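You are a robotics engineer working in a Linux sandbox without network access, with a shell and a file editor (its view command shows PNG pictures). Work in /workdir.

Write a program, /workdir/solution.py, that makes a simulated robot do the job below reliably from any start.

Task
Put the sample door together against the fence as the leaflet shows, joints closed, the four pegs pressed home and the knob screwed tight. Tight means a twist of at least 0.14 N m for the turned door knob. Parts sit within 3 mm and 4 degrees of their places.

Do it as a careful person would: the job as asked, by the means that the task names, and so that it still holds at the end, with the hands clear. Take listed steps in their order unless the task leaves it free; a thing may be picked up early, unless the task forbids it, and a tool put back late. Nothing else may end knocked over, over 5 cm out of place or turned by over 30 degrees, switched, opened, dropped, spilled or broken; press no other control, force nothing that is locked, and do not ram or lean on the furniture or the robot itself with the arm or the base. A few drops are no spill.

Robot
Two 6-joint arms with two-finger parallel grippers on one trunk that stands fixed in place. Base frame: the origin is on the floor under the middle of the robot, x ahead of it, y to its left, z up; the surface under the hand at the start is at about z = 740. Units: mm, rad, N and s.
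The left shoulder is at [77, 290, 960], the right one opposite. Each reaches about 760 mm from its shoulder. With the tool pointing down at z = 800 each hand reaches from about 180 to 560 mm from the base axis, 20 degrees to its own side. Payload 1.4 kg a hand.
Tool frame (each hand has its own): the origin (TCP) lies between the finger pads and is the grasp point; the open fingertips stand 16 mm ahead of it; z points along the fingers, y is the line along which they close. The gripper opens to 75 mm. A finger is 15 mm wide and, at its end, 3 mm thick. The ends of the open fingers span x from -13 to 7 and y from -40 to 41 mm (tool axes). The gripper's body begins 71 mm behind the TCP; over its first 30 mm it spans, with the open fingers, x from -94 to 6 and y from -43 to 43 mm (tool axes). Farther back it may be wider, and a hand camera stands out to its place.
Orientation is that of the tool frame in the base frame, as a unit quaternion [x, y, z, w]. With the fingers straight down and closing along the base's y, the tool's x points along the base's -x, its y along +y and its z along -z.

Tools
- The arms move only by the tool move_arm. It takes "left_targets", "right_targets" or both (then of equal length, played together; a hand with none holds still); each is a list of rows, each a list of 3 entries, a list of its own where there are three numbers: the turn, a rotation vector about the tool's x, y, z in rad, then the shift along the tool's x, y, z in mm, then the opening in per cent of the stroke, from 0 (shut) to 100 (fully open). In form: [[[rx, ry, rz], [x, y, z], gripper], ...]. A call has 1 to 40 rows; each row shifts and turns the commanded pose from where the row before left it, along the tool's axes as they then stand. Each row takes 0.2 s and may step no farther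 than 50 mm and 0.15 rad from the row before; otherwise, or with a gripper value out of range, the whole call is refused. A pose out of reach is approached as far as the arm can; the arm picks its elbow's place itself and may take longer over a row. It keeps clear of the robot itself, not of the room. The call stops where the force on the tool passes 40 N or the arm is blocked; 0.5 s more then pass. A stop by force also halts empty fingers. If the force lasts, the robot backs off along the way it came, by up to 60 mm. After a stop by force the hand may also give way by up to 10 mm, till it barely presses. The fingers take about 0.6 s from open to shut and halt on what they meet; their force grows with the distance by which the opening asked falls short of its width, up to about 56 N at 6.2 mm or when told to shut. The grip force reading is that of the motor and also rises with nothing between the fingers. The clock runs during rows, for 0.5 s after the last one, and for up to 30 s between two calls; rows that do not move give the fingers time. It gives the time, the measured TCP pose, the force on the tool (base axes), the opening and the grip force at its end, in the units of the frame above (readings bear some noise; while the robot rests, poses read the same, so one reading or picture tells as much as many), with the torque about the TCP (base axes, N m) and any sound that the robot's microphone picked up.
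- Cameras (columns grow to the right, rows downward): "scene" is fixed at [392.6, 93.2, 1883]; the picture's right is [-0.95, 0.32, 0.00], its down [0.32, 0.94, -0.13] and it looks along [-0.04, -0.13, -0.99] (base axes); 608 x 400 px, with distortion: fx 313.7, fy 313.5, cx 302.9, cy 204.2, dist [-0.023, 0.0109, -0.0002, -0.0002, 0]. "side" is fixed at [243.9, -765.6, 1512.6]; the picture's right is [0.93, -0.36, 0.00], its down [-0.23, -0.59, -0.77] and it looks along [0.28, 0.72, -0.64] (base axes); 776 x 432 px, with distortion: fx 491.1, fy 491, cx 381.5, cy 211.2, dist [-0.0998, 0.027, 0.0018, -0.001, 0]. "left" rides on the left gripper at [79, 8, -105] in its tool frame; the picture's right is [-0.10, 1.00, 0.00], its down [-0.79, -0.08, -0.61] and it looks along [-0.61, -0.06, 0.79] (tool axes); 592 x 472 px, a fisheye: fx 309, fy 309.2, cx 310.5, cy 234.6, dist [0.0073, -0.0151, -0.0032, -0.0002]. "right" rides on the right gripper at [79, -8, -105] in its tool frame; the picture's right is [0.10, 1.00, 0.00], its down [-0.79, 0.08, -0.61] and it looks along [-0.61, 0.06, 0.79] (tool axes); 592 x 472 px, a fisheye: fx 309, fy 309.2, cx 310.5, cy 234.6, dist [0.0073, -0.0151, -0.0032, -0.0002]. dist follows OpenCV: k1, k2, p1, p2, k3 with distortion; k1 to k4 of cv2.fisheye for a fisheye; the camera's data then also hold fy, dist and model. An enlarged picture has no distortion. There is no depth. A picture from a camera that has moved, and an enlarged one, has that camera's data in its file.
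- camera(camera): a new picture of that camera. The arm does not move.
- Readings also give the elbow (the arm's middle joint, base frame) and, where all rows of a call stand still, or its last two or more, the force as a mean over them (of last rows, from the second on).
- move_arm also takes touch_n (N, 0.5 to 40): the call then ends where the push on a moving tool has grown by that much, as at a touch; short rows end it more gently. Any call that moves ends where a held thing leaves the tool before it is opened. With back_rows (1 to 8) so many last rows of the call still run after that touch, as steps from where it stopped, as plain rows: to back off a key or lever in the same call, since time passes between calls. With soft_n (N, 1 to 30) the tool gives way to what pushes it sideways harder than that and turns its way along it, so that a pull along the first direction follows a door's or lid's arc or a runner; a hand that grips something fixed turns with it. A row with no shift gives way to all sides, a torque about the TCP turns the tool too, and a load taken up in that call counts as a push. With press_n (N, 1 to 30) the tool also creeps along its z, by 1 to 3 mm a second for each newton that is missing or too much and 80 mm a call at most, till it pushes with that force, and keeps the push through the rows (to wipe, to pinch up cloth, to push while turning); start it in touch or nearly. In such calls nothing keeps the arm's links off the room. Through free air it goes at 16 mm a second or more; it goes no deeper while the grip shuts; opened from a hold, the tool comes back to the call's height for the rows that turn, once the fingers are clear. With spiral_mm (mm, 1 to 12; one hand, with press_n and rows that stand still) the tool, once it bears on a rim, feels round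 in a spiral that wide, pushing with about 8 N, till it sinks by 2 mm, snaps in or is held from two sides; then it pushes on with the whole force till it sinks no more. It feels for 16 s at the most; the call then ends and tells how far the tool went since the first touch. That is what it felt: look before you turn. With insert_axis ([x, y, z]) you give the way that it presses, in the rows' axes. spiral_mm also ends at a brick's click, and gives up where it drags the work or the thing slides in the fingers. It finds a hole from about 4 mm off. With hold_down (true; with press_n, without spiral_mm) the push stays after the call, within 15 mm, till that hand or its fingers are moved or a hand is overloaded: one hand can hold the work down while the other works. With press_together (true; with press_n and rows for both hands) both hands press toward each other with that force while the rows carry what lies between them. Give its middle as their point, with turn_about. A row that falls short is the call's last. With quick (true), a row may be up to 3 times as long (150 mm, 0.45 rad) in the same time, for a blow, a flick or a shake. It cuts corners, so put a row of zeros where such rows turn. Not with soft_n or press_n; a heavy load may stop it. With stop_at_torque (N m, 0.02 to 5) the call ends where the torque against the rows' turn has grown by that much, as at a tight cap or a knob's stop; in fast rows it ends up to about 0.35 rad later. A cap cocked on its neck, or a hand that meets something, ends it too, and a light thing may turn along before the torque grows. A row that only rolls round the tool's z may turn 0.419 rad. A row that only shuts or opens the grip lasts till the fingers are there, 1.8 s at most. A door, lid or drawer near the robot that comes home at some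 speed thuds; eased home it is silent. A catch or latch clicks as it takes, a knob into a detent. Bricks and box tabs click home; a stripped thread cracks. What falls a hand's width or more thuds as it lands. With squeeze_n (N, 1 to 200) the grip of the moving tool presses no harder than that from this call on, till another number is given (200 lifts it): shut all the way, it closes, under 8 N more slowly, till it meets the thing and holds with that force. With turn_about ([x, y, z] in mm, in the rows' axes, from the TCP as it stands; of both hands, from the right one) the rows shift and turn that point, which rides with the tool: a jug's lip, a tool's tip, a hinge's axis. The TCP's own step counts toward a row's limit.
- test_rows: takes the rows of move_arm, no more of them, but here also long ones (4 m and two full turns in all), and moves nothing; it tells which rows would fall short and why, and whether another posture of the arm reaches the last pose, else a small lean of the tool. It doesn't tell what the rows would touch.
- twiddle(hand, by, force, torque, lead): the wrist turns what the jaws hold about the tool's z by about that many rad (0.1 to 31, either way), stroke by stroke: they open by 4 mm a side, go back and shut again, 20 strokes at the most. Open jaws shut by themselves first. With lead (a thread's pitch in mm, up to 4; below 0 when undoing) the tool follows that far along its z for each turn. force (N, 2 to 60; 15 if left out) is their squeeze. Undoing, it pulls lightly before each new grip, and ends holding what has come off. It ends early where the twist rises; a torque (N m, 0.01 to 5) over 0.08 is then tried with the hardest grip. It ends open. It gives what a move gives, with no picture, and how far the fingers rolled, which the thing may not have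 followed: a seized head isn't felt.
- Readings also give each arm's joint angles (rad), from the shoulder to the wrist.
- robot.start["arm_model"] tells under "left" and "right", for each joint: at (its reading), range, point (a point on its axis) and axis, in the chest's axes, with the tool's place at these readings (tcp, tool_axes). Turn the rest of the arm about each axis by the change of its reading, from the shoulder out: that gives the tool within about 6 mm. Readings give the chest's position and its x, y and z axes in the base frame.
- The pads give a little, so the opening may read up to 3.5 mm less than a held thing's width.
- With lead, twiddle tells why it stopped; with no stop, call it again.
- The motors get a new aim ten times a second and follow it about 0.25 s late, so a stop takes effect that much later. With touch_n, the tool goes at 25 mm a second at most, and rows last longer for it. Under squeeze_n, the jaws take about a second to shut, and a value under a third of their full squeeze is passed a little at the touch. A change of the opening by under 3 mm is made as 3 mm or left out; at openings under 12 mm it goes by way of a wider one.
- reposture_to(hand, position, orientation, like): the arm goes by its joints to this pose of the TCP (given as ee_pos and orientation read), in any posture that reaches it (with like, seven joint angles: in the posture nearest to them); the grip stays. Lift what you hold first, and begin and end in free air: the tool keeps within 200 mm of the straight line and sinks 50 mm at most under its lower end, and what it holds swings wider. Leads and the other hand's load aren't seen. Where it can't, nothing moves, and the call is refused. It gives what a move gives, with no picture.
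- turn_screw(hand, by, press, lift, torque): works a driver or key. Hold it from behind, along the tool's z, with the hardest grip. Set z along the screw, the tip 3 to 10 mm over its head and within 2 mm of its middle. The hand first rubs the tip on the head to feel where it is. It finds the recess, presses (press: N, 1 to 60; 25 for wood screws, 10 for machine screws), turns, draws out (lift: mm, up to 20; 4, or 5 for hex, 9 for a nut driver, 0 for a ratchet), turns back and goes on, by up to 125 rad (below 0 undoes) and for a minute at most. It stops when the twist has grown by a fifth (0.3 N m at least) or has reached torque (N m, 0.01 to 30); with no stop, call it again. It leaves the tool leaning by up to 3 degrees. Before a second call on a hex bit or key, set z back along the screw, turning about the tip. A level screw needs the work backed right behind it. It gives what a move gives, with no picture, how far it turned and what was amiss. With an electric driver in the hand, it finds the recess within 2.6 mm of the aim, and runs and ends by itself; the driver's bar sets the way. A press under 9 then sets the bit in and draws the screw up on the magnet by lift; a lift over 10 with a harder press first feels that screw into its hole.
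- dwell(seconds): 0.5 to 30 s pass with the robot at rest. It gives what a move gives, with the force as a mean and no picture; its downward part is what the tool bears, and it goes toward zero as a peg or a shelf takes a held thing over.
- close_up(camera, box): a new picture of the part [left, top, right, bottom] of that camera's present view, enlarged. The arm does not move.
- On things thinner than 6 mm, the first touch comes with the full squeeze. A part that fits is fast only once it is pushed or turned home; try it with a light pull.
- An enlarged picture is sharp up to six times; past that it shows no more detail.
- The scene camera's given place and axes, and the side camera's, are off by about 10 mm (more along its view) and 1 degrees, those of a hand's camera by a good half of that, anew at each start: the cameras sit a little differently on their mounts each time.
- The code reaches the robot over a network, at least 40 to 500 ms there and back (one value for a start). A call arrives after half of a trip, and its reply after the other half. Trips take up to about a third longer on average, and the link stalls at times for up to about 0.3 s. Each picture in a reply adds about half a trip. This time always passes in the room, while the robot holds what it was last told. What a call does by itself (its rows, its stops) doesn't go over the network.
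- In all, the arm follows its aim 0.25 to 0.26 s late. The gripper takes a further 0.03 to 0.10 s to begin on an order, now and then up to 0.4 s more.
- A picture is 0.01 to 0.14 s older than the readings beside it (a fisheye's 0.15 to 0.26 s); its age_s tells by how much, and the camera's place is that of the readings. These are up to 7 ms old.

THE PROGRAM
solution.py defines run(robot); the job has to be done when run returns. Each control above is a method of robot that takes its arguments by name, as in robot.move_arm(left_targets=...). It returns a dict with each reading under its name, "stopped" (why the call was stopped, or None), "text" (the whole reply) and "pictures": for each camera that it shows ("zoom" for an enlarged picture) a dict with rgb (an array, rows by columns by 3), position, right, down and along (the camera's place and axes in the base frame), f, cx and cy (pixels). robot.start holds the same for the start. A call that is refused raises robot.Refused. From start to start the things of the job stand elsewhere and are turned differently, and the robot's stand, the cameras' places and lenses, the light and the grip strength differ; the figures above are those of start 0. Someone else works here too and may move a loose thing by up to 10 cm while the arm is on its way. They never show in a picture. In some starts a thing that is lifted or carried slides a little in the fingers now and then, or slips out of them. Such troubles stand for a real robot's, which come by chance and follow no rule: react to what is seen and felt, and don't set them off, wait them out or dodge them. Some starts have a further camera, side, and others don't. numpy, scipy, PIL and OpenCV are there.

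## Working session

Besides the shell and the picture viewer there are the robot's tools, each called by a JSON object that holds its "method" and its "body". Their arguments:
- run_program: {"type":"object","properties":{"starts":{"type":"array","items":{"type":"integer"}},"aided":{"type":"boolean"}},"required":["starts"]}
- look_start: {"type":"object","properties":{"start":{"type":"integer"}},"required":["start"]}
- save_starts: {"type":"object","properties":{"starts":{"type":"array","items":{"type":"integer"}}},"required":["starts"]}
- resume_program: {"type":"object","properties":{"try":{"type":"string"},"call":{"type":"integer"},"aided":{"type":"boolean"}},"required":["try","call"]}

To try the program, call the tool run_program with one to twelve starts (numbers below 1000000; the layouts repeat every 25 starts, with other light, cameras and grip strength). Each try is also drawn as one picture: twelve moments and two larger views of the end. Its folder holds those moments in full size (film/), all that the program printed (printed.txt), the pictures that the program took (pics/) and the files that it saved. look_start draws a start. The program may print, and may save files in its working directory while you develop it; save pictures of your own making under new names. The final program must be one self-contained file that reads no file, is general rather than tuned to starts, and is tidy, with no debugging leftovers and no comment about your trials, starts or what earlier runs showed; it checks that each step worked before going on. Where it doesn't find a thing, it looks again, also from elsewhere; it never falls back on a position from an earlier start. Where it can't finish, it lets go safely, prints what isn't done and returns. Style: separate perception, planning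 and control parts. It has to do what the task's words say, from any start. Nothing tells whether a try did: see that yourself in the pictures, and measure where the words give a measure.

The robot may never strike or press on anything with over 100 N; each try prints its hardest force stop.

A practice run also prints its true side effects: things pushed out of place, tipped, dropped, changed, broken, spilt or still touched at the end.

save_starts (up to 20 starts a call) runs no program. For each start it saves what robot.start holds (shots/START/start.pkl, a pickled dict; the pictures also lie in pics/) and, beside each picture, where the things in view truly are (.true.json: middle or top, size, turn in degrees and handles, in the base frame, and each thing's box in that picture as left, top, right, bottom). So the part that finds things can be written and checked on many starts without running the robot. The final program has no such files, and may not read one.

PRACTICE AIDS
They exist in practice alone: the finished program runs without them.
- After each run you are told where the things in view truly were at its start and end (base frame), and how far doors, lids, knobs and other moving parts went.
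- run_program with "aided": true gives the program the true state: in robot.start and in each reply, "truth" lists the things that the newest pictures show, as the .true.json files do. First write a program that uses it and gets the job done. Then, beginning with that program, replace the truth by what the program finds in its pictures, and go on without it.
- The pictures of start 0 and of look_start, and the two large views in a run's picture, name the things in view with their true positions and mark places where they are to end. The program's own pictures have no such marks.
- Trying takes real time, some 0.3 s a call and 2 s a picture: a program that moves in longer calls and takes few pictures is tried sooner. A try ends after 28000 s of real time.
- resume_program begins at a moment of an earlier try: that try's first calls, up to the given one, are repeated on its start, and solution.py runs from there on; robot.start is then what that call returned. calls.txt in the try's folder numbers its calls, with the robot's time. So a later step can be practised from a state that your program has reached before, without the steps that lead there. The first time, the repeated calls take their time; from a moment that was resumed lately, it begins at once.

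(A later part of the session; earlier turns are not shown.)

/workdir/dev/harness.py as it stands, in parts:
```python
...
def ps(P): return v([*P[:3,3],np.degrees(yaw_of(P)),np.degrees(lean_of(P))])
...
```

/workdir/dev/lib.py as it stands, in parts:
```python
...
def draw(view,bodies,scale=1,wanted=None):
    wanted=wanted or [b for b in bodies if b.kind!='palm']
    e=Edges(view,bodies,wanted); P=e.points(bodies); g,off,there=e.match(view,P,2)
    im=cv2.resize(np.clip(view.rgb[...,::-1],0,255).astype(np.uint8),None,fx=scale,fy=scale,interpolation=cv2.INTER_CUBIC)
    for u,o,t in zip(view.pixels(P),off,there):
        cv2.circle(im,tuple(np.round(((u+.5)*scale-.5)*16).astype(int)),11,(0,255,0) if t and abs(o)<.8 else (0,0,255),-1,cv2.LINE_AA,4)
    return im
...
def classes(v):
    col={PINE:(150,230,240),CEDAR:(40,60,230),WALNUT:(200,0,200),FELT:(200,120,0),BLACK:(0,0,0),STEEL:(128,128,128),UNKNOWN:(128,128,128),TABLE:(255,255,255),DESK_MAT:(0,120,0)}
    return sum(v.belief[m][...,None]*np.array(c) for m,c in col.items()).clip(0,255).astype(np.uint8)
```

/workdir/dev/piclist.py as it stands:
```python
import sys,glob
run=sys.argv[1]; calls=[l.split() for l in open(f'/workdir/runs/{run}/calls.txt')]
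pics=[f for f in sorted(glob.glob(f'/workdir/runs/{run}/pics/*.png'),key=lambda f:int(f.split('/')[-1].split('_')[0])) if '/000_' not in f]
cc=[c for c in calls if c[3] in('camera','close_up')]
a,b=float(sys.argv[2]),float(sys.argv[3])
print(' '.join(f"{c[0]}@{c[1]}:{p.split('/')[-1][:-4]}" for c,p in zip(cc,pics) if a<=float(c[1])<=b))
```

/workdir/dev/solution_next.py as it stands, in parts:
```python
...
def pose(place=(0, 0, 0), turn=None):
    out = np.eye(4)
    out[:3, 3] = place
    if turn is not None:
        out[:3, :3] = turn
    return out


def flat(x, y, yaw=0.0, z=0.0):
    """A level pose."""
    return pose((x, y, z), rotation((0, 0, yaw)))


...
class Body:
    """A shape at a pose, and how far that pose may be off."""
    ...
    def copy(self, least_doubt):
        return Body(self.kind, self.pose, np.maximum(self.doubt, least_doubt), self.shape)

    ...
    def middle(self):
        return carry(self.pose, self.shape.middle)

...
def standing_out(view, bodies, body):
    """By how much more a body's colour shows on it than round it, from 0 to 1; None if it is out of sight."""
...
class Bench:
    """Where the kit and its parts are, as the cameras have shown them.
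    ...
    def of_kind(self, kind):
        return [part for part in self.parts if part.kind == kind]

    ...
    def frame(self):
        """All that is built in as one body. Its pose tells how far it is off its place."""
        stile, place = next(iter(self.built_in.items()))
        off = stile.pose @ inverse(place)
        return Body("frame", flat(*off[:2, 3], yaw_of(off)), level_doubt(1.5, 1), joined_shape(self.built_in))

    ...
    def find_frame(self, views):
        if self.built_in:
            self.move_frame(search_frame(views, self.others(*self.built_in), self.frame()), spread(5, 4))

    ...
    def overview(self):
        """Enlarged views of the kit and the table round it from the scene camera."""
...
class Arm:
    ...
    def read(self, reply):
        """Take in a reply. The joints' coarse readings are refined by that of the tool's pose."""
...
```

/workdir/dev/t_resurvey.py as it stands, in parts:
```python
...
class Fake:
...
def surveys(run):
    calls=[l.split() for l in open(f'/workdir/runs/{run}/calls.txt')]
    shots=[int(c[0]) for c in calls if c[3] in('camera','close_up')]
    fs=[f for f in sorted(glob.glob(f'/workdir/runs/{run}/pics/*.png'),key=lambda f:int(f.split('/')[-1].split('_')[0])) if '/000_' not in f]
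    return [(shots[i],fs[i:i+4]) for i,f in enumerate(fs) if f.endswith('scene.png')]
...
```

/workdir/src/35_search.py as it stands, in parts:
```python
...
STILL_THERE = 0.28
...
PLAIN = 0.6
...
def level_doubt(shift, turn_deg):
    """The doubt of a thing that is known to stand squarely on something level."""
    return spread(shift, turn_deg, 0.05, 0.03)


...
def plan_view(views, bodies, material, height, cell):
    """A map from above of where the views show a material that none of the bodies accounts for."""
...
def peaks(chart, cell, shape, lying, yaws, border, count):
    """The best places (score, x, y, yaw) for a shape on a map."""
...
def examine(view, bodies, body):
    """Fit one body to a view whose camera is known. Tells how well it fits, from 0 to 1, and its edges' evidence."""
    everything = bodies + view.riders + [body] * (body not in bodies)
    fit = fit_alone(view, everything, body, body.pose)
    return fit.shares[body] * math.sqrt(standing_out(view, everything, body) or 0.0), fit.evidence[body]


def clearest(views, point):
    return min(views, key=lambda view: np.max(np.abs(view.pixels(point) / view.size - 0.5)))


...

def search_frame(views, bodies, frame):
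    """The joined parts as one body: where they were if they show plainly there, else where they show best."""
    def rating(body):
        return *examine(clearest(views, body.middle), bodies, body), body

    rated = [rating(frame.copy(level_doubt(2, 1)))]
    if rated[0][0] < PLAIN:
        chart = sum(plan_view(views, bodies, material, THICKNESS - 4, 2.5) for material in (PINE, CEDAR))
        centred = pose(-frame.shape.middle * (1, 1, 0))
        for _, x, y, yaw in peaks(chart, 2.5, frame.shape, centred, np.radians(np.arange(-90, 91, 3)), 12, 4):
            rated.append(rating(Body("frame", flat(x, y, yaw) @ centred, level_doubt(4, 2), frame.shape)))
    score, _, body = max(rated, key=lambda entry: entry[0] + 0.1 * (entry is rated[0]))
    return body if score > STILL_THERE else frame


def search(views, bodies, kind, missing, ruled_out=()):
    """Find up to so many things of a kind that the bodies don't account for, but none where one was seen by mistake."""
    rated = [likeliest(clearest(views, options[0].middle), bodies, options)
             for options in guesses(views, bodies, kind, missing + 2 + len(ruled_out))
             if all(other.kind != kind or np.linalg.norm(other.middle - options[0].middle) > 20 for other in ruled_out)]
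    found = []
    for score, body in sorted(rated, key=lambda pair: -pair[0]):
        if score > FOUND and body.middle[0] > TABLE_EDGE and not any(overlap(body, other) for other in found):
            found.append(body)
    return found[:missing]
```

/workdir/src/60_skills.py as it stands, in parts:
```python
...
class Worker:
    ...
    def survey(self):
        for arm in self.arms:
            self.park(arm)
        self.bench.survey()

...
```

```bash
cd /workdir; cat dev/replay.py; cat > /tmp/t705.py <<'E'
import sys; sys.path.insert(0,'/workdir/dev')
from t_resurvey import *
run='052_start705'
S=surveys(run)
b=lib.Bench(Fake(S[0][1])); b.survey()
print([(p.kind,ps(p.pose)) for p in b.parts])
st=b.of_kind('grooved stile')[0]; b.built_in[st]=lib.GROOVED.place
r=[p for p in b.of_kind('rail') if abs(p.pose[1,3]+206)<10][0]; b.parts.remove(r)
ex=lib.examine
def spy(v,bs,body):
    r=ex(v,bs,body)
    if body.kind in('frame','grooved stile'):
        print(body.kind,f'{r[0]:.2f} ev {r[1]:.0f}',ps(body.pose),'standing',lib.standing_out(v,bs+[body],body))
    return r
lib.examine=spy
b.robot=Fake(S[0][1]); b.find_frame(b.overview()); print('---')
b.robot=Fake(S[1][1]); views=b.overview(); 
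cv2.imwrite('/tmp/a.png',np.vstack([np.hstack([draw(v,b.bodies)[:500,:640],classes(v)[:500,:640]]) for v in views[:2]]))
b.find_frame(views)
E
python3 /tmp/t705.py
```

```text
"""rebuild the hand view of a logged look: rv(run, look_number) -> job, view"""
import sys; sys.path.insert(0,'/workdir/dev')
from harness import *
import glob,re
def load(f):
    d=json.load(open(f[:-4]+'.json')); d['rgb']=cv2.imread(f)[...,::-1].copy(); return d
def rv(run,n,opening=75):
    L=open(f'/workdir/runs/{run}/log.txt').read()
    m=re.search(rf'\[(\d+)\] look #{n} ([lr]) \(([^)]*)\)',L); call=int(m[1]); x,y,z,h,t=map(float,m[3].split())
    cps=sorted(int(re.findall(r'cp_(\d+)',f)[0]) for f in glob.glob(f'/workdir/runs/{run}/cp_*.pkl'))
    arm=restore(f'{run}/cp_{cps[-1]}.pkl').worker.arms['lr'.index(m[2])]
    j=restore(f'{run}/cp_{max([c for c in cps if c<call],default=cps[0])}.pkl')
    k=sum(1 for l in open(f'/workdir/runs/{run}/calls.txt') if int(l.split()[0])<=call and l.split()[3] in('camera','close_up'))
    f=[f for f in sorted(glob.glob(f'/workdir/runs/{run}/pics/*.png'),key=lambda f:int(f.split('/')[-1].split('_')[0])) if '/000_' not in f][k-1]
    tool=pose((x,y,z),rotation((0,0,np.radians(h)))@rotation((0,-np.radians(t),0))@DOWN)
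    view=View(load(f),tool@arm.mount,np.diag(spread(1,0.7)**2),hand_bodies(tool,opening))
    b=j.bench; view.balance(b.bodies+view.riders,b.felt.get(arm.side)); b.align(view,[])
    return j,view
[('grooved stile', '(112.0 0.0 0.0 0.0 0.0)'), ('peg', '(5.0 -375.0 2.0 0.0 0.0)'), ('peg', '(43.0 -375.0 2.0 0.0 0.0)'), ('peg', '(81.0 -375.0 2.0 0.0 0.0)'), ('peg', '(119.0 -375.0 2.0 0.0 0.0)'), ('tongued stile', '(-120.1 -295.8 0.0 0.1 0.0)'), ('rail', '(39.2 -206.4 0.0 -0.0 0.0)'), ('rail', '(144.4 -295.4 1.4 -163.4 2.9)'), ('board', '(28.2 286.1 0.0 -3.1 0.0)'), ('board', '(-148.6 353.0 0.0 15.3 0.0)'), ('board', '(-39.2 305.4 0.0 -0.1 0.0)'), ('board', '(109.4 305.0 0.0 -0.2 0.0)'), ('knob', '(-31.0 -314.0 0.0 0.0 0.0)')]
frame 0.37 ev 170 (0.2 -0.9 -0.0 0.1 0.0) standing 0.7769663333892822
frame 0.37 ev 164 (0.2 -0.9 0.0 0.1 0.0) standing 0.7778752410268209
frame 0.48 ev 124 (12.2 -92.3 0.0 -90.1 0.0) standing 0.6530809185721658
frame 0.48 ev 128 (15.0 -92.4 0.0 -89.8 0.0) standing 0.6463178396224976
frame 0.39 ev 160 (98.4 -94.6 0.0 -90.1 0.0) standing 0.48215158407200764
---
frame 0.46 ev 94 (15.4 -92.8 0.0 -90.1 0.0) standing 0.6494500177532601
frame 0.36 ev 162 (-0.1 -1.0 0.0 0.0 0.0) standing 0.7807772353471043
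frame 0.37 ev 101 (10.9 -316.7 0.0 89.7 0.0) standing 0.6733827501877971
frame 0.29 ev -4 (71.5 -319.4 0.0 89.5 0.0) standing 0.6170558227433098
frame 0.50 ev 142 (11.5 -92.8 0.0 -90.0 0.0) standing 0.6708996652186602
```

View /tmp/a.png

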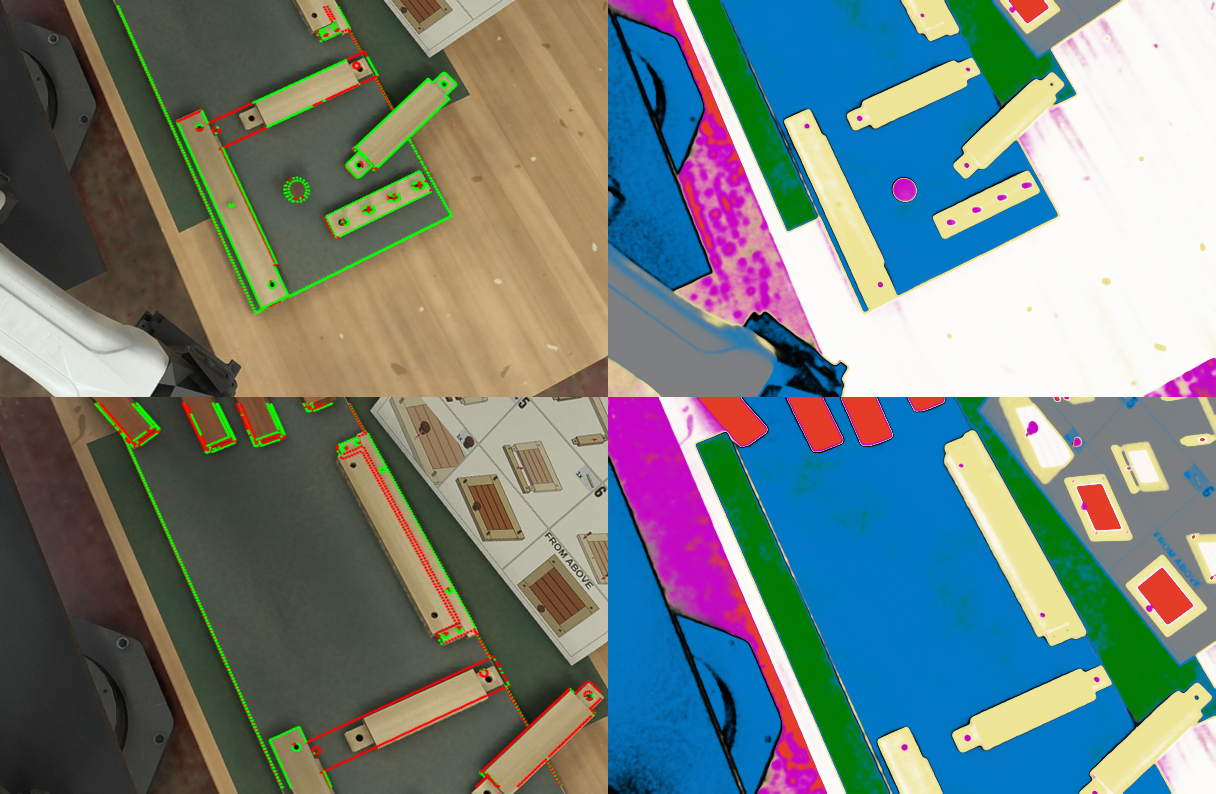

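```bash
cd /workdir; sed -n 150,436p src/30_vision.py
```

```text
    """The likeliest nudge that lays points on high values of their maps (cross-entropy search)."""
    random = np.random.default_rng(0)
    prior = np.linalg.inv(covariance)
    step, cloud = np.zeros(6), covariance
    for size in (900, 400, 300, 200, 200, 150, 150):
        change = nudge(pose(pivot), step) @ pose(-pivot)
        moved = carry(change if sign > 0 else inverse(change), points)
        slopes = sign * view.slopes(moved) @ motion(moved, pivot + step[:3])
        trials = random.multivariate_normal(np.zeros(6), cloud, size)
        offsets = (trials @ slopes.reshape(-1, 6).T).reshape(size, -1, 2)
        blur = float(np.clip(0.25 * offsets.std(axis=0).mean(), 0.6, 8))
        pixels = view.pixels(moved) + offsets
        score = np.zeros(size)
        for index in np.unique(layer):
            chosen = pixels[:, layer == index]
            values = sample(cv2.GaussianBlur(maps[index], (0, 0), blur), chosen)
            score += np.where(view.shows(chosen, 0), values, 0.5).sum(axis=1)
        steps = step + trials
        score = score / len(points) - 0.002 * np.einsum("ni,ij,nj->n", steps, prior, steps)
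        elite = steps[np.argsort(-score)[:max(15, size // 20)]]
        step, cloud = elite.mean(axis=0), 1.3 * np.cov(elite.T) + 0.1 * cloud
    return step


def thinned(groups, count):
    """Indices of about count points from each of several boolean selections."""
    random = np.random.default_rng(0)
    return np.concatenate([random.permutation(np.flatnonzero(group))[:count] for group in groups])


def place_camera(view, bodies):
    """Move the camera roughly to where the colours of the picture match the bodies."""
    points, owner, material = view.grid(bodies, np.zeros(2), view.size, 9000)
    fixed = np.isin(owner, [index for index, body in enumerate(bodies) if body not in view.riders])
    wood = fixed & (material < FELT)
    chosen = thinned([wood, fixed & (material == FELT)], 600)
    if wood.sum() > 20:
        hidden = view.belief[BLACK] * 0.5
        maps = {kind: view.belief[kind] + hidden for kind in range(BLACK)}
        step = best_step(view, points[chosen], maps, material[chosen], view.pose[:3, 3], view.covariance, -1)
        view.move(nudge(view.pose, step))


def surroundings(view, bodies, body, border, count=2500):
    """Points on a body and round its outline as the view has them, and which are which."""
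    outline = view.pixels(carry(body.pose, body.shape.points))
    points, owner, material = view.grid(bodies, outline.min(axis=0) - border, outline.max(axis=0) + border, count)
    own = body.shape.solids[0].material
    index = bodies.index(body)
    if not len(points):
        return points, np.zeros(0, bool), np.zeros(0, bool)
    rim, nearest = cKDTree(outline).query(view.pixels(points))
    hiding = [i for i, other in enumerate(bodies) if other.kind in ("fingers", "palm")]
    around = (owner != index) & (material != own) & (rim < border) & ~np.isin(owner, hiding)
    eye = view.pose[:3, 3]
    depth = np.linalg.norm(carry(body.pose, body.shape.points[nearest]) - eye, axis=1)
    points = np.where(around[:, None], eye + unit(points - eye) * depth[:, None], points)
    return points, (owner == index) & (material == own), around


def pixel_doubt(view, points, pivot, covariance):
    slopes = view.slopes(points) @ motion(points, pivot)
    return float(np.sqrt(np.median(np.einsum("nik,kl,nil->n", slopes, covariance, slopes))))


def place_body(view, bodies, body):
    """Roughly the pose in which the picture shows a doubtful body's colour."""
    covariance = body.covariance
    corners = carry(body.pose, body.shape.points)
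    corners = corners[view.shows(view.pixels(corners))]
    doubt = pixel_doubt(view, corners, body.pose[:3, 3], covariance) if len(corners) > 10 else 0
    if doubt < 2:
        return body.pose
    points, inside, around = surroundings(view, bodies, body, float(np.clip(1.5 * doubt, 6, 25)))
    if inside.sum() <= 20:
        return body.pose
    chosen = thinned([inside, around], 350)
    belief = view.belief[body.shape.solids[0].material]
    return nudge(body.pose, best_step(view, points[chosen], [1 - belief, belief], inside[chosen].astype(int),
                                      body.pose[:3, 3], covariance, 1))


def standing_out(view, bodies, body):
    """By how much more a body's colour shows on it than round it, from 0 to 1; None if it is out of sight."""
    points, inside, around = surroundings(view, bodies, body, 7, 1500)
    if inside.sum() < 12:
        return None
    belief = sample(view.belief[body.shape.solids[0].material], view.pixels(points))
    return float(max(0.0, belief[inside].mean() - belief[around].sum() / max(around.sum(), 1)))


def expected_tone(bodies, eye, rays):
    """The tone, distance and material that rays should meet."""
    reach, owner, material, normal = cast(bodies, eye, rays)
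    light = 0.5 + 0.5 * np.clip(normal[:, 2], 0, 1)
    for index in np.unique(owner[material <= CEDAR]):
        chosen = np.flatnonzero(owner == index)
        spots = eye + rays[chosen] * reach[chosen, None] + 0.4 * normal[chosen]
        covered = depth_in(bodies[index], spots[None] + np.array([[[0, 0, 4]], [[0, 0, 8.5]]])).max(axis=0) > 0
        light[chosen[covered]] = 0.25
    tone = LIT_TONES[material]
    tone[:, 0] += np.log(light)
    return tone, reach, material


def in_the_dark(view, bodies, peg):
    """The points of a peg that can't be made out: before a hole, or in the shade of the fingers that hold it."""
    rims = np.vstack([carry(body.pose, body.shape.points[body.shape.marked]) for body in bodies])
    apart = cKDTree(view.pixels(rims)).query(view.pixels(carry(peg.pose, peg.shape.points)))[0]
    return (apart < 8) | ((peg.shape.points[:, 2] > 20) & (peg in view.riders))


class Edges:
    """The points of the bodies' edges that a view should show, with the step in tone across each."""

    def __init__(self, view, bodies, wanted):
        eye = view.pose[:3, 3]
        found = []
        for index, body in enumerate(bodies):
            if body in wanted:
                points = carry(body.pose, body.shape.points)
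                ahead = (points - eye) @ view.pose[:3, 2] > 20
                plain = ~in_the_dark(view, bodies, body) if body.kind == "peg" else True
                chosen = np.flatnonzero(view.shows(view.pixels(points), 6) & ahead & plain)
                found.append((np.full(len(chosen), index), body.shape.points[chosen], points[chosen],
                              body.shape.tangents[chosen] @ body.pose[:3, :3].T, body.shape.marked[chosen],
                              body.shape.telling[chosen]))
        owner, local, points, tangents, marked, telling = (np.concatenate(column) for column in zip(*found))
        sight = points - eye
        distance = np.linalg.norm(sight, axis=1)
        across = np.cross(unit(sight), tangents)
        near = cast(bodies, eye, unit(sight))[0] > distance - 1.5
        keep = near & (np.linalg.norm(across, axis=1) > 0.25)
        owner, local, sight, across, distance, marked, telling = (
            column[keep] for column in (owner, local, sight, unit(across), distance, marked, telling))
        (tone_a, reach_a, kind_a), (tone_b, reach_b, kind_b) = (
            expected_tone(bodies, eye, unit(sight + side * across)) for side in (0.25, -0.25))
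        self.contrast = tone_a - tone_b
        strength = np.linalg.norm(self.contrast, axis=1)
        self.unsigned = marked | ((np.maximum(kind_a, kind_b) >= STEEL) & (kind_a != BLACK) & (kind_b != BLACK))
        self.strength = np.where(self.unsigned, 0.4, strength)
        slack = np.array([4.0 if body.kind in ROUND_PARTS else 1.5 for body in bodies])[owner]
        keep = (np.abs(np.minimum(reach_a, reach_b) - distance) < slack) & (marked | (strength > 0.12))
        keep &= (kind_a != BLACK) | (kind_b != BLACK)
        self.owner, self.local, self.across = owner[keep], local[keep], across[keep]
        self.contrast, self.unsigned, self.strength = self.contrast[keep], self.unsigned[keep], self.strength[keep]
        self.telling = telling[keep]

    def points(self, bodies):
        points = np.empty_like(self.local)
        for index in np.unique(self.owner):
            points[self.owner == index] = carry(bodies[index].pose, self.local[self.owner == index])
        return points

    def agreement(self, view, points):
        """How well the picture's tone steps as the edges should, if they lie at these points: from 0 to 1 each."""
        pixels = view.pixels(points)
        normal = 1.2 * unit(view.pixels(points + 0.1 * self.across) - pixels)
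        step = sample(view.tone, pixels + normal) - sample(view.tone, pixels - normal)
        fitting = np.where(self.unsigned, np.linalg.norm(step, axis=-1), (step * unit(self.contrast)).sum(axis=-1))
        return np.clip(fitting / (0.5 * self.strength), 0, 1) * view.shows(pixels)

    def match(self, view, points, radius):
        """For each point: pixels per mm across its edge, how far off the picture's edge lies, and if one is there."""
        slopes = view.slopes(points)
        sight = points - view.pose[:3, 3]
        along = unit(np.einsum("nij,nj->ni", slopes, np.cross(self.across, sight)))
        normal = along[:, ::-1] * (-1, 1)
        normal *= np.sign(np.einsum("ni,nij,nj->n", normal, slopes, self.across))[:, None]
        steps = np.arange(-radius - 1, radius + 1.01, 0.5)
        lines = view.pixels(points)[:, None] + steps[:, None] * normal[:, None]
        tone, colour = (np.gradient(sum(sample(image, lines + side * along[:, None]) for side in (-1, 0, 1)), axis=1)
                        * 2 / 3 for image in (view.tone, view.smooth))
        steep = np.linalg.norm(colour, axis=2)
        fitting = np.where(self.unsigned[:, None], 0.7 * np.linalg.norm(tone, axis=2),
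                           np.einsum("nki,ni->nk", tone, unit(self.contrast)))
        peak = (steep[:, 1:-1] >= steep[:, :-2]) & (steep[:, 1:-1] > steep[:, 2:])
        merit = np.minimum(fitting[:, 1:-1], 0.25 * self.strength[:, None]) * np.exp(-(steps[1:-1] / radius) ** 2)
        best = np.where(peak, merit, 0).argmax(axis=1) + 1
        rows = np.arange(len(best))
        before, top, after = steep[rows, best - 1], steep[rows, best], steep[rows, best + 1]
        offset = steps[best] + 0.25 * (before - after) / np.minimum(before - 2 * top + after, -1e-6)
        there = peak[rows, best - 1] & (fitting[rows, best] > 0.015 + 0.04 * self.strength)
        return np.einsum("ni,nij->nj", normal, slopes), np.clip(offset, -radius - 1, radius + 1), there


def slide(view, bodies, body):
    """By how much to shift a body along its length so that the edges across it are met better."""
    size = body.shape.high - body.shape.low
    axis = body.pose[:3, size.argmax()]
    if axis @ body.covariance[:3, :3] @ axis < 0.25:
        return np.zeros(3)
    edges = Edges(view, bodies, [body])
    crossing = np.abs(edges.across @ axis) > 0.2
    shifts = np.linspace(-1, 1, 161) * (6 + 0.1 * size.max())
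    scores = edges.agreement(view, edges.points(bodies) + shifts[:, None, None] * axis)[:, crossing].sum(axis=1)
    return shifts[scores.argmax()] * axis * (scores.max() > 1.15 * scores[np.abs(shifts) < 1].max() + 1)


class Fit:
    """Moves the camera and the doubtful bodies till their edges lie on the picture's.

    Afterwards it holds the camera's covariance, each moved body's doubt, and for each body how
    many edge points it has in view, the share that was met and the evidence that they add up to.
    """

    def __init__(self, view, bodies, wanted, priors, radii=(7, 4, 2.5, 2)):
        free = [body for body in wanted if body.doubt is not None]
        self.priors = priors = dict(priors)
        information = block_diag(*(np.linalg.inv(item.covariance) for item in [view] + free))
        for turn, radius in enumerate(radii):
            if turn % 2 == 0:
                edges = Edges(view, bodies, wanted)
            points = edges.points(bodies)
            gain, offset, there = edges.match(view, points, radius)
            rows = np.zeros((len(points), len(information)))
            fixed = np.isin(edges.owner, [i for i, body in enumerate(bodies) if body not in view.riders])
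            rows[fixed, :6] = -np.einsum("ni,nij->nj", gain[fixed], motion(points[fixed], view.pose[:3, 3]))
            for slot, body in enumerate(free, 1):
                own = edges.owner == bodies.index(body)
                rows[own, 6 * slot:6 * slot + 6] = np.einsum("ni,nij->nj", gain[own], motion(points[own], body.pose[:3, 3]))
            drift = np.concatenate([gap(priors.get(item, item.pose), item.pose) for item in [view] + free])
            step = np.zeros(len(information))
            for width in np.geomspace(radius / 2, radius / 4, 6):
                weight = there * np.minimum(edges.strength / 0.6, 1) / (1 + ((offset - rows @ step) / width) ** 2) ** 2
                normal = rows.T @ (rows * weight[:, None]) / EDGE_NOISE ** 2 + information
                step = np.linalg.solve(normal, rows.T @ (weight * offset) / EDGE_NOISE ** 2 - information @ drift)
            for slot, item in enumerate([view] + free):
                priors.setdefault(item, item.pose)
                if slot:
                    item.pose = nudge(item.pose, step[6 * slot:6 * slot + 6])
            change = view.move(nudge(view.pose, step[:6]))
            priors.update({rider: change @ priors[rider] for rider in view.riders if rider in priors})
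        covariance = np.linalg.inv(normal)
        met = there & (np.abs(offset - rows @ step) < 0.8)
        self.covariance = covariance[:6, :6]
        axes = block_diag(np.eye(6), *(body.axes for body in free))
        self.doubts = dict(zip(free, np.sqrt(np.diag(axes.T @ covariance @ axes)).reshape(-1, 6)[1:]))
        self.counts = {body: int((edges.owner == bodies.index(body)).sum()) for body in wanted}
        self.shares = {body: met[edges.owner == bodies.index(body)].sum() / max(self.counts[body], 1) for body in wanted}
        votes = np.where(met, 1, -0.5) * np.where(edges.telling, 4, 1)
        self.evidence = {body: votes[edges.owner == bodies.index(body)].sum() for body in wanted}
        self.count = int(fixed.sum())
        self.share = met[fixed].sum() / max(self.count, 1)
        self.poses = {body: body.pose for body in wanted}

    def beats(self, other, body):
        return self.evidence[body] > other.evidence[body] + 3 + 0.02 * other.counts[body]


def fit_alone(view, bodies, body, prior):
    """Fit one body to a view whose camera is known: from where it is, from where its colour shows and from farther
    along its length. A later fit is kept if it is clearly the better one."""
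    def attempt(start, centre, rival=None):
        body.pose = start
        fit = Fit(view, bodies, [body], {body: centre}, (4, 3, 2.5, 2))
        kept = fit if rival is None or fit.beats(rival, body) else rival
        body.pose = kept.poses[body]
        return kept

    covariance, view.covariance = view.covariance, FIXED_CAMERA
    best = attempt(body.pose, prior)
    if best.shares[body] < WELL_MET:
        body.pose = prior
        best = attempt(place_body(view, bodies, body), prior, best)
    shift = slide(view, bodies, body)
    if shift.any():
        best = attempt(shifted(body.pose, *shift), shifted(prior, *shift), best)
    view.covariance = covariance
    return best


def hand_bodies(tool, opening):
    return [Body("fingers", tool, shape=finger_shape(round(opening * 4) / 4)), Body("palm", tool)]


def fit_mount(picture, mount, covariance, opening, felt):
    """Where a hand's camera truly sits in the tool's frame, judged by the outline of the fingers."""
    view = View(picture, mount, covariance)
    bodies = hand_bodies(np.eye(4), opening)
    view.balance([], felt)
    points, inside, around = surroundings(view, bodies, bodies[0], 22, 9000)
    chosen = thinned([inside, around], 600)
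    maps = [1 - view.belief[BLACK], view.belief[BLACK]]
    view.move(nudge(mount, best_step(view, points[chosen], maps, inside[chosen].astype(int),
                                     mount[:3, 3], covariance, -1)))
    return view, Fit(view, bodies, bodies[:1], {view: mount})
```

```bash
cd /workdir; cat dev/t_frame.py; python3 - <<'E'
import sys; sys.path.insert(0,'dev')
from ed import *
f='src/35_search.py'
s=open(f).read()
a=s.index('def search_frame'); b=s.index('def search(views')
new='''def search_frame(views, bodies, frame):
    """The joined parts as one body: where they were, unless both edges and colour show them better at a place near by."""
    def rating(body):
        view = clearest(views, body.middle)
        return examine(view, bodies, body)[0], standing_out(view, bodies + [body], body) or 0.0, body

    score, colour, best = rating(frame.copy(level_doubt(2, 1)))
    if score < PLAIN:
        chart = sum(plan_view(views, bodies, material, THICKNESS - 4, 2.5) for material in (PINE, CEDAR))
        centred = pose(-frame.shape.middle * (1, 1, 0))
        rivals = [rating(Body("frame", flat(x, y, yaw) @ centred, level_doubt(4, 2), frame.shape))
                  for _, x, y, yaw in peaks(chart, 2.5, frame.shape, centred, np.radians(np.arange(-90, 91, 3)), 12, 4)
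                  if math.dist((x, y), frame.middle[:2]) < 170]
        score, _, best = max((rival for rival in rivals if rival[0] > score + 0.1 and rival[1] > colour),
                             key=lambda rival: rival[0], default=(score, colour, best))
    return best if score > STILL_THERE else frame


'''
open(f,'w').write(s[:a]+new+s[b:])
E
python3 /tmp/t705.py
```

```text
"""dry run of bring_back with ideal pushes from random displacements"""
import sys; sys.path.insert(0,'/workdir/dev')
from harness import *
import multiprocessing as mp
class R: pass
def one(seed,verbose=False):
    rng=np.random.default_rng(seed); s=seed%25; r=R(); r.start=start_of(s); j=Job(r); w=j.worker; b=w.bench; K,B=truth_world(truth_things(s))
    for a in w.arms: a.calibration=Calibration(a.chain,K)
    b.parts=B[1:]; n=int(rng.choice([3,5,6,7,8]))
    for p in b.parts: p.doubt=level_doubt(1,1)
    for sl in SLOTS[:n]:
        c=[p for p in b.parts if p.kind==sl.kind and p not in b.built_in] 
        if not c: c=[Body(sl.kind,sl.place,level_doubt(1,1))]; b.parts+=c
        c[0].pose=sl.place; b.built_in[c[0]]=sl.place
    f=b.frame(); bodies=b.others(*b.built_in)
    for _ in range(3000):
        d,a=rng.uniform(40,100),rng.uniform(0,6.3); f.pose=flat(112+d*np.cos(a),d*np.sin(a),rng.uniform(-.8,.8))@flat(-112,0)
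        if room(outline_of(f,f.pose,7),bodies)>3 and carry(f.pose,(50,0,0))[0]>-90: break
    else: return f'{seed} none'
    b.move_frame(f,0); p0=ps(f.pose); L=[]
    def shove(part,aim,face,force=0.0,along=0,**k):
        P=aim()
        if not w.planner.can_push(part,face,along,P): raise Trouble(f'cannot {face} {along} {ps(part.pose)}')
        start=part.pose; ov=min(-.5,room(outline_of(part,start,7),bodies)-.01)
        P=blend(start,P,rng.uniform(.8,1.1))@flat(50,0,0)@flat(*rng.normal(0,.4,2),rng.normal(0,.004))@flat(-50,0)
        for t in np.linspace(0,1,12):
            Q=blend(start,P,t); ok=[shifted(Q,y=y) for y in (0,1,-1,2,-2,3,-3)[:7 if carry(part.pose,box((131,),both(130),(0,)))[:,0].max()>104 else 1] if room(outline_of(part,shifted(Q,y=y),7),bodies)>ov]
            if not ok: break
            part.pose=ok[0]
        L.append(face)
        if verbose: print(face,along,ps(part.pose))
    w.shove=shove; w.inch=lambda part,aim,face,along=0:shove(part,aim,face,0,along); w.survey=lambda:None; w.gather=lambda f:None
    try: j.bring_back(); e='ok' if not j.door.is_astray() else 'ASTRAY'
    except Trouble as t: e=f'FAIL {t} {ps(b.frame().pose)}'
    return f'{seed} K{K[0,3]:.0f} n{n} {p0} {len(L)} {e}'
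if __name__=='__main__':
    if len(sys.argv)>1: print(one(int(sys.argv[1]),True))
    else:
        with mp.Pool(2) as p: out=p.map(one,range(60))
        print('\n'.join(o for o in out if not o.endswith('ok'))); ok=[int(o.split()[-2]) for o in out if o.endswith('ok')]; print(len(ok),sorted(ok))
[('grooved stile', '(112.0 0.0 0.0 0.0 0.0)'), ('peg', '(5.0 -375.0 2.0 0.0 0.0)'), ('peg', '(43.0 -375.0 2.0 0.0 0.0)'), ('peg', '(81.0 -375.0 2.0 0.0 0.0)'), ('peg', '(119.0 -375.0 2.0 0.0 0.0)'), ('tongued stile', '(-120.1 -295.8 0.0 0.1 0.0)'), ('rail', '(39.2 -206.4 0.0 -0.0 0.0)'), ('rail', '(144.4 -295.4 1.4 -163.4 2.9)'), ('board', '(28.2 286.1 0.0 -3.1 0.0)'), ('board', '(-148.6 353.0 0.0 15.3 0.0)'), ('board', '(-39.2 305.4 0.0 -0.1 0.0)'), ('board', '(109.4 305.0 0.0 -0.2 0.0)'), ('knob', '(-31.0 -314.0 0.0 0.0 0.0)')]
frame 0.37 ev 170 (0.2 -0.9 -0.0 0.1 0.0) standing 0.7769663333892822
frame 0.37 ev 164 (0.2 -0.9 0.0 0.1 0.0) standing 0.7778752410268209
---
frame 0.36 ev 157 (-0.1 -1.0 -0.0 0.0 0.0) standing 0.7805073555693569
frame 0.36 ev 162 (-0.1 -1.0 0.0 0.0 0.0) standing 0.7807808841567442
```

```bash
cd /workdir; cat runs/052_start704/printed.txt | tail; grep -n "DROP\|TROUBLE\|survey\|scout" runs/052_start704/log.txt | cut -c1-160 | head -50
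```

```text
While laying board 3: the kit doesn't show as expected in the left camera.
While laying board 4: injected: the held thing left the tool.
While laying board 4: no loose board is to be seen.
While laying board 4: no loose board is to be seen.
While laying board 4: no loose board is to be seen.
While laying the tongued stile: injected: the held thing left the tool.
While pressing peg 3 home: injected: the held thing left the tool.
While pressing peg 4 home: the peg hasn't snapped in.
The door is finished.
real 2863 s, cpu 354 s, looks 238
3:[6] survey grooved(112.0 0.0 0.0 0.0 0.0) peg(5.0 -375.0 2.0 0.0 0.0) peg(43.0 -375.0 2.0 0.0 0.0) peg(81.0 -375.0 2.0 0.0 0.0) peg(119.0 -375.0 2.0 0.0 0.0) 
217:[206] look TROUBLE the kit doesn't show as expected in the left camera
218:[206] inspect TROUBLE the kit doesn't show as expected in the left camera
221:[213] survey grooved(112.8 0.6 0.0 0.2 0.0) peg(4.9 -375.1 2.0 -0.0 0.0) peg(42.9 -375.2 2.0 0.0 0.0) peg(80.9 -375.2 2.0 0.0 0.0) peg(118.9 -375.1 2.0 0.0 
301:[289] DROP board (-101.5 3.4 52.8 0.0 0.3)
302:[289] swing TROUBLE injected: the held thing left the tool
304:[296] survey grooved(113.3 0.5 0.0 0.1 0.0) peg(4.8 -375.2 2.0 -0.0 0.0) peg(42.8 -375.2 2.0 0.0 0.0) peg(80.8 -375.2 2.0 0.0 0.0) peg(118.9 -375.2 2.0 0.0 
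305:[300] survey grooved(113.3 0.5 0.0 0.1 0.0) peg(4.8 -375.2 2.0 -0.0 0.0) peg(42.8 -375.2 2.0 0.0 0.0) peg(80.8 -375.2 2.0 0.0 0.0) peg(118.9 -375.2 2.0 0.0 
336:[336] survey grooved(113.1 0.5 0.0 0.0 0.0) peg(4.9 -375.3 2.0 -0.0 0.0) peg(42.9 -375.3 2.0 0.0 0.0) peg(80.8 -375.3 2.0 0.0 0.0) peg(118.9 -375.2 2.0 0.0 
337:[340] survey grooved(113.1 0.5 0.0 0.0 0.0) peg(4.9 -375.3 2.0 -0.0 0.0) peg(42.9 -375.3 2.0 0.0 0.0) peg(80.8 -375.3 2.0 0.0 0.0) peg(118.9 -375.2 2.0 0.0 
368:[376] survey grooved(113.1 0.4 0.0 0.0 0.0) peg(5.0 -375.4 2.0 -0.0 0.0) peg(43.0 -375.4 2.0 0.0 0.0) peg(80.9 -375.3 2.0 0.0 0.0) peg(118.9 -375.4 2.0 0.0 
369:[380] survey grooved(113.1 0.4 0.0 0.0 0.0) peg(5.0 -375.4 2.0 -0.0 0.0) peg(43.0 -375.4 2.0 0.0 0.0) peg(80.9 -375.3 2.0 0.0 0.0) peg(118.9 -375.4 2.0 0.0 
400:[416] survey grooved(113.2 0.3 0.0 -0.0 0.0) peg(5.0 -375.4 2.0 -0.0 0.0) peg(43.1 -375.5 2.0 0.0 0.0) peg(80.9 -375.3 2.0 0.0 0.0) peg(118.9 -375.4 2.0 0.0
401:[420] survey grooved(113.2 0.3 0.0 -0.0 0.0) peg(5.0 -375.4 2.0 -0.0 0.0) peg(43.1 -375.5 2.0 0.0 0.0) peg(80.9 -375.3 2.0 0.0 0.0) peg(118.9 -375.4 2.0 0.0
507:[529] DROP tongued stile (-118.5 -97.7 51.3 -1.1 0.2)
508:[529] swing TROUBLE injected: the held thing left the tool
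510:[536] survey grooved(114.0 0.2 0.0 0.1 0.0) peg(4.9 -375.6 2.0 -0.0 0.0) peg(43.0 -375.4 2.0 0.0 0.0) peg(80.9 -375.3 2.0 0.0 0.0) peg(118.9 -375.4 2.0 0.0 
692:[705] DROP peg (-59.2 -118.4 52.6 28.1 0.2)
693:[705] swing TROUBLE injected: the held thing left the tool
695:[712] survey grooved(112.8 -0.6 0.1 -0.2 0.0) peg(119.1 -375.3 2.0 0.0 0.0) knob(-29.2 -374.3 0.0 0.0 0.0) rail(21.4 -111.2 0.1 -0.2 0.0) rail(22.3 110.8 0.
779:[793] thrust TROUBLE the right arm stopped short: stopped in row 4 (right hand): the arm was blocked (hand on something outside); the commanded pose is now 
785:[805] survey grooved(112.9 -0.2 0.1 -0.2 0.0) knob(-29.1 -374.2 0.0 0.0 0.0) rail(21.6 -110.9 0.1 -0.2 0.0) rail(22.2 111.1 0.0 179.8 0.0) board(75.9 -0.1 0
1002:[1061] survey grooved(111.2 0.3 0.0 0.1 0.0) rail(20.5 -110.9 0.0 0.1 0.0) rail(19.9 111.1 0.0 -179.9 0.0) board(74.2 0.2 0.0 0.1 0.0) board(38.2 0.1 0.0 0
```

```bash
cd /workdir; sed -n 205,222p runs/052_start704/log.txt | cut -c1-330; echo ...; sed -n 296,312p runs/052_start704/log.txt | cut -c1-600; echo ...; sed -n 396,412p runs/052_start704/log.txt | cut -c1-600; python3 dev/piclist.py 052_start704 2>&1 | head -3
```

```text
[198] line (-15.6 2.6 19.8 -0.0 32.0) err (0.1 2.5 -1.8 0.1 0.2 0.1) F(-4.2 1.9 0.8) f(0 0 0)
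[199] line (2.3 3.1 19.7 -0.0 32.0) err (1.1 1.9 -2.2 -0.0 0.3 0.1) F(-4.3 3.0 1.0) f(0 0 0)
[200] line (6.7 3.0 19.5 -0.0 32.0) err (2.1 2.5 -3.4 0.2 0.2 0.1) F(-5.2 2.1 0.8) f(0 0 0)
[201] line (7.7 3.3 18.8 -0.0 32.0) err (1.4 2.6 -4.4 0.1 0.1 -0.1) F(-9.7 3.3 1.7) f(3 0 0)
[202] line (0.3 0.7 27.2 0.1 32.1) err (-1.6 -1.3 -1.2 0.4 0.2 -0.3) F(3.9 -1.5 -1.1)
[203] line (1.9 2.0 68.0 0.4 32.3) err (-0.1 -0.2 -1.2 0.3 0.3 -0.0) F(-0.2 -0.1 -1.1)
[204] look #51 l (2.3 1.8 69.3 0.4 32.7) sh 0.74/1805 d(0.3 -0.4 0.1 -0.1 -0.1 0.0) n1 | board (38.7 -0.1 0.0 0.1 0.0) 0.70/479 T(0.8 -0.9 -0.0 0.0 0.0)
[204] DOOR groov(112.8 0.6 0.0 0.2 0.0)T(0.2 -0.6 -0.0 0.0 0.0) rail(20.5 -111.8 -0.0 0.6 0.0)T(0.5 -0.2 0.0 1.0 0.0) rail(20.2 112.9 -0.0 179.6 0.0)T(0.8 -0.9 0.0 -180.0 0.0) board(75.8 0.5 0.0 0.2 0.0)T(-0.3 -0.5 -0.0 0.0 0.0) board(39.8 0.4 0.0 0.2 0.0)T(-0.3 -1.4 -0.0 0.0 0.0)
[204] ===== laying board 3 t=358 real=567
[204] fetch board left grip (2.5 0.0 19.0 -90.0 0.0) open 57 final True
[204] fetch board left grip (2.5 0.0 19.0 -90.0 0.0) open 57 final True
[205] swing l (36.4 306.5 67.0 -89.9 0.0) err (0.4 1.7 0.4 0.3 -0.2 -0.6)
[206] look TROUBLE the kit doesn't show as expected in the left camera
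[206] inspect TROUBLE the kit doesn't show as expected in the left camera
[209] swing l (-337.6 495.7 233.6 60.5 6.4) err (2.1 -2.3 -0.9 -0.3 0.1 0.5)
[213] release board 5 left
[213] survey grooved(112.8 0.6 0.0 0.2 0.0) peg(4.9 -375.1 2.0 -0.0 0.0) peg(42.9 -375.2 2.0 0.0 0.0) peg(80.9 -375.2 2.0 0.0 0.0) peg(118.9 -375.1 2.0 0.0 0.0) tongued(-126.2 -324.7 0.0 -4.1 0.0) board(107.5 306.5 -0.0 0.3 0.0) knob(-29.0 -374.6 -0.0 0.0 0.0) rail(20.5 -111.8 -0.0 0.6 0.0) rail(20.2 112.9 -0.0 179.6 0.0) board(
[213] fetch board left grip (2.5 1.5 19.9 -90.0 10.0) open 57 final True
...
[283] line (49.0 306.9 19.0 -90.5 0.0) err (1.0 0.1 -0.9 -0.1 -0.1 0.0) F(-0.1 0.7 2.8)
[285] look #67 l (47.5 307.0 19.2 -90.4 0.4) sh 0.77/158 d(-0.7 0.2 -0.5 0.0 0.2 0.1) n1 | board (44.9 307.1 -0.4 -0.4 0.6) 0.60/359 T(-0.5 -2.0 0.4 0.0 0.0)
[285] pick board opening 40.5 force 50.8
[286] line (47.5 307.0 39.2 -90.4 0.4) err (3.2 -0.9 6.8 -0.2 -1.1 -0.0) F(0.0 -0.2 -3.3) load (41.4 308.0 12.9 -0.4 1.5)
[287] line (44.3 307.9 71.9 -90.4 1.5) err (0.6 -0.1 2.7 0.0 -0.3 0.0) F(-0.8 -0.4 -1.8) load (40.7 308.1 49.8 -0.4 1.7)
[289] DROP board (-101.5 3.4 52.8 0.0 0.3)
[289] swing TROUBLE injected: the held thing left the tool
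[292] swing l (-338.6 496.7 233.8 60.6 6.7) err (-1.9 0.8 -0.7 -0.1 -0.0 0.6)
[296] survey grooved(113.3 0.5 0.0 0.1 0.0) peg(4.8 -375.2 2.0 -0.0 0.0) peg(42.8 -375.2 2.0 0.0 0.0) peg(80.8 -375.2 2.0 0.0 0.0) peg(118.9 -375.2 2.0 0.0 0.0) tongued(-126.1 -324.5 0.0 -4.1 0.0) knob(-29.1 -374.7 0.0 0.0 0.0) rail(20.0 -110.5 -0.0 -0.3 0.0) rail(20.2 112.9 -0.0 179.6 0.0) board(76.3 0.4 0.0 0.1 0.0) board(40.3 0.3 0.0 0.1 0.0) board(4.3 0.2 0.0 0.1 0.0)
[300] survey grooved(113.3 0.5 0.0 0.1 0.0) peg(4.8 -375.2 2.0 -0.0 0.0) peg(42.8 -375.2 2.0 0.0 0.0) peg(80.8 -375.2 2.0 0.0 0.0) peg(118.9 -375.2 2.0 0.0 0.0) tongued(-126.1 -324.5 0.0 -4.1 0.0) knob(-29.1 -374.7 0.0 0.0 0.0) rail(20.0 -110.5 -0.0 -0.3 0.0) rail(20.2 112.9 -0.0 179.6 0.0) board(76.3 0.4 0.0 0.1 0.0) board(40.3 0.3 0.0 0.1 0.0) board(4.3 0.2 0.0 0.1 0.0)
[301] swing l (-44.7 90.0 147.2 -0.0 17.2) err (-1.4 -2.4 -0.7 0.2 -0.3 -0.4)
[302] look #68 l (-43.0 92.0 147.6 0.4 16.9) sh 0.82/1358 d(0.4 -0.4 -0.4 -0.0 -0.0 -0.0) n1
[303] swing l (-91.2 133.0 117.0 -68.8 11.5) err (-0.5 0.2 0.3 -0.5 0.3 -0.5)
[304] look #69 l (-90.9 132.7 116.9 -68.3 11.1) sh 0.76/946 d(-0.2 -0.1 0.2 0.1 0.0 -0.0) n1
[305] swing l (-24.7 250.0 107.2 -0.0 17.2) err (1.2 2.1 -2.4 0.1 0.2 1.2)
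[306] look #70 l (-25.4 247.5 109.2 -1.3 17.5) sh 0.86/1014 d(0.5 -0.4 -0.4 -0.2 -0.1 -0.0) n1
[307] swing l (-26.2 380.0 167.3 -0.0 22.9) err (1.1 -0.2 2.2 -0.2 -0.6 -0.4)
...
[407] look #108 r (-141.4 -202.0 147.4 -0.2 0.2) sh 0.77/1748 d(0.3 -0.1 -0.1 -0.1 -0.1 -0.1) n1
[408] swing r (-140.0 -20.0 146.0 -0.0 0.0) err (1.3 -1.8 0.0 -0.1 0.1 0.2)
[409] look #109 r (-141.5 -17.9 145.4 -0.1 0.1) sh 0.80/1863 d(-0.2 0.3 -0.6 -0.0 0.0 0.0) n1
[412] swing r (-328.9 -509.7 233.0 -58.2 3.6) err (-2.7 0.0 0.9 -0.1 0.0 -0.3)
[416] survey grooved(113.2 0.3 0.0 -0.0 0.0) peg(5.0 -375.4 2.0 -0.0 0.0) peg(43.1 -375.5 2.0 0.0 0.0) peg(80.9 -375.3 2.0 0.0 0.0) peg(118.9 -375.4 2.0 0.0 0.0) tongued(-125.9 -324.5 0.0 -4.3 0.0) knob(-28.8 -374.5 0.0 0.0 0.0) rail(20.4 -110.9 -0.0 -0.3 0.0) rail(20.8 112.2 -0.0 179.7 0.0) board(76.2 0.3 0.0 -0.0 0.0) board(40.2 0.3 0.0 -0.0 0.0) board(4.2 0.3 0.0 -0.0 0.0)
[420] survey grooved(113.2 0.3 0.0 -0.0 0.0) peg(5.0 -375.4 2.0 -0.0 0.0) peg(43.1 -375.5 2.0 0.0 0.0) peg(80.9 -375.3 2.0 0.0 0.0) peg(118.9 -375.4 2.0 0.0 0.0) tongued(-125.9 -324.5 0.0 -4.3 0.0) knob(-28.8 -374.5 0.0 0.0 0.0) rail(20.4 -110.9 -0.0 -0.3 0.0) rail(20.8 112.2 -0.0 179.7 0.0) board(76.2 0.3 0.0 -0.0 0.0) board(40.2 0.3 0.0 -0.0 0.0) board(4.2 0.3 0.0 -0.0 0.0)
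[421] swing l (-44.7 90.0 147.2 -0.0 17.2) err (0.4 -2.6 1.3 0.2 -0.3 0.1)
[422] look #110 l (-44.9 92.2 145.8 -0.1 16.9) sh 0.81/1374 d(0.2 -0.4 -0.1 -0.1 -0.0 0.1) n1
[423] swing l (-91.2 133.0 117.0 -68.8 11.5) err (0.0 2.3 1.2 -0.5 0.4 -0.1)
[424] look #111 l (-90.8 132.6 116.1 -68.4 11.0) sh 0.74/941 d(0.4 2.0 0.3 0.2 -0.0 0.3) n1
[425] swing l (-24.7 250.0 107.2 -0.0 17.2) err (0.1 0.6 -1.1 0.3 0.1 0.7)
[426] look #112 l (-24.7 248.5 108.2 -0.9 17.3) sh 0.85/1001 d(0.2 -0.9 -0.1 -0.0 -0.0 -0.2) n1
[427] swing l (-26.2 380.0 167.3 -0.0 22.9) err (-0.1 -1.8 0.5 -0.2 -0.4 -0.6)
[428] look #113 l (-26.2 381.4 166.7 0.6 22.5) sh 0.84/867 d(-0.1 -0.4 -0.1 -0.1 0.0 0.1) n1
[429] swing l (-140.0 380.0 146.0 -0.0 0.0) err (0.6 1.2 -0.3 0.4 0.4 0.1)
[430] look #114 l (-139.8 378.8 146.6 -0.2 0.7) sh 0.76/1508 d(0.8 -0.0 0.3 -0.1 -0.2 -0.1) n1
[431] swing l (-140.0 200.0 146.0 -0.0 0.0) err (0.0 -1.9 -0.0 0.2 -0.1 -0.2)
Traceback (most recent call last):
  File "/workdir/dev/piclist.py", line 5, in <module>
    a,b=float(sys.argv[2]),float(sys.argv[3])
```

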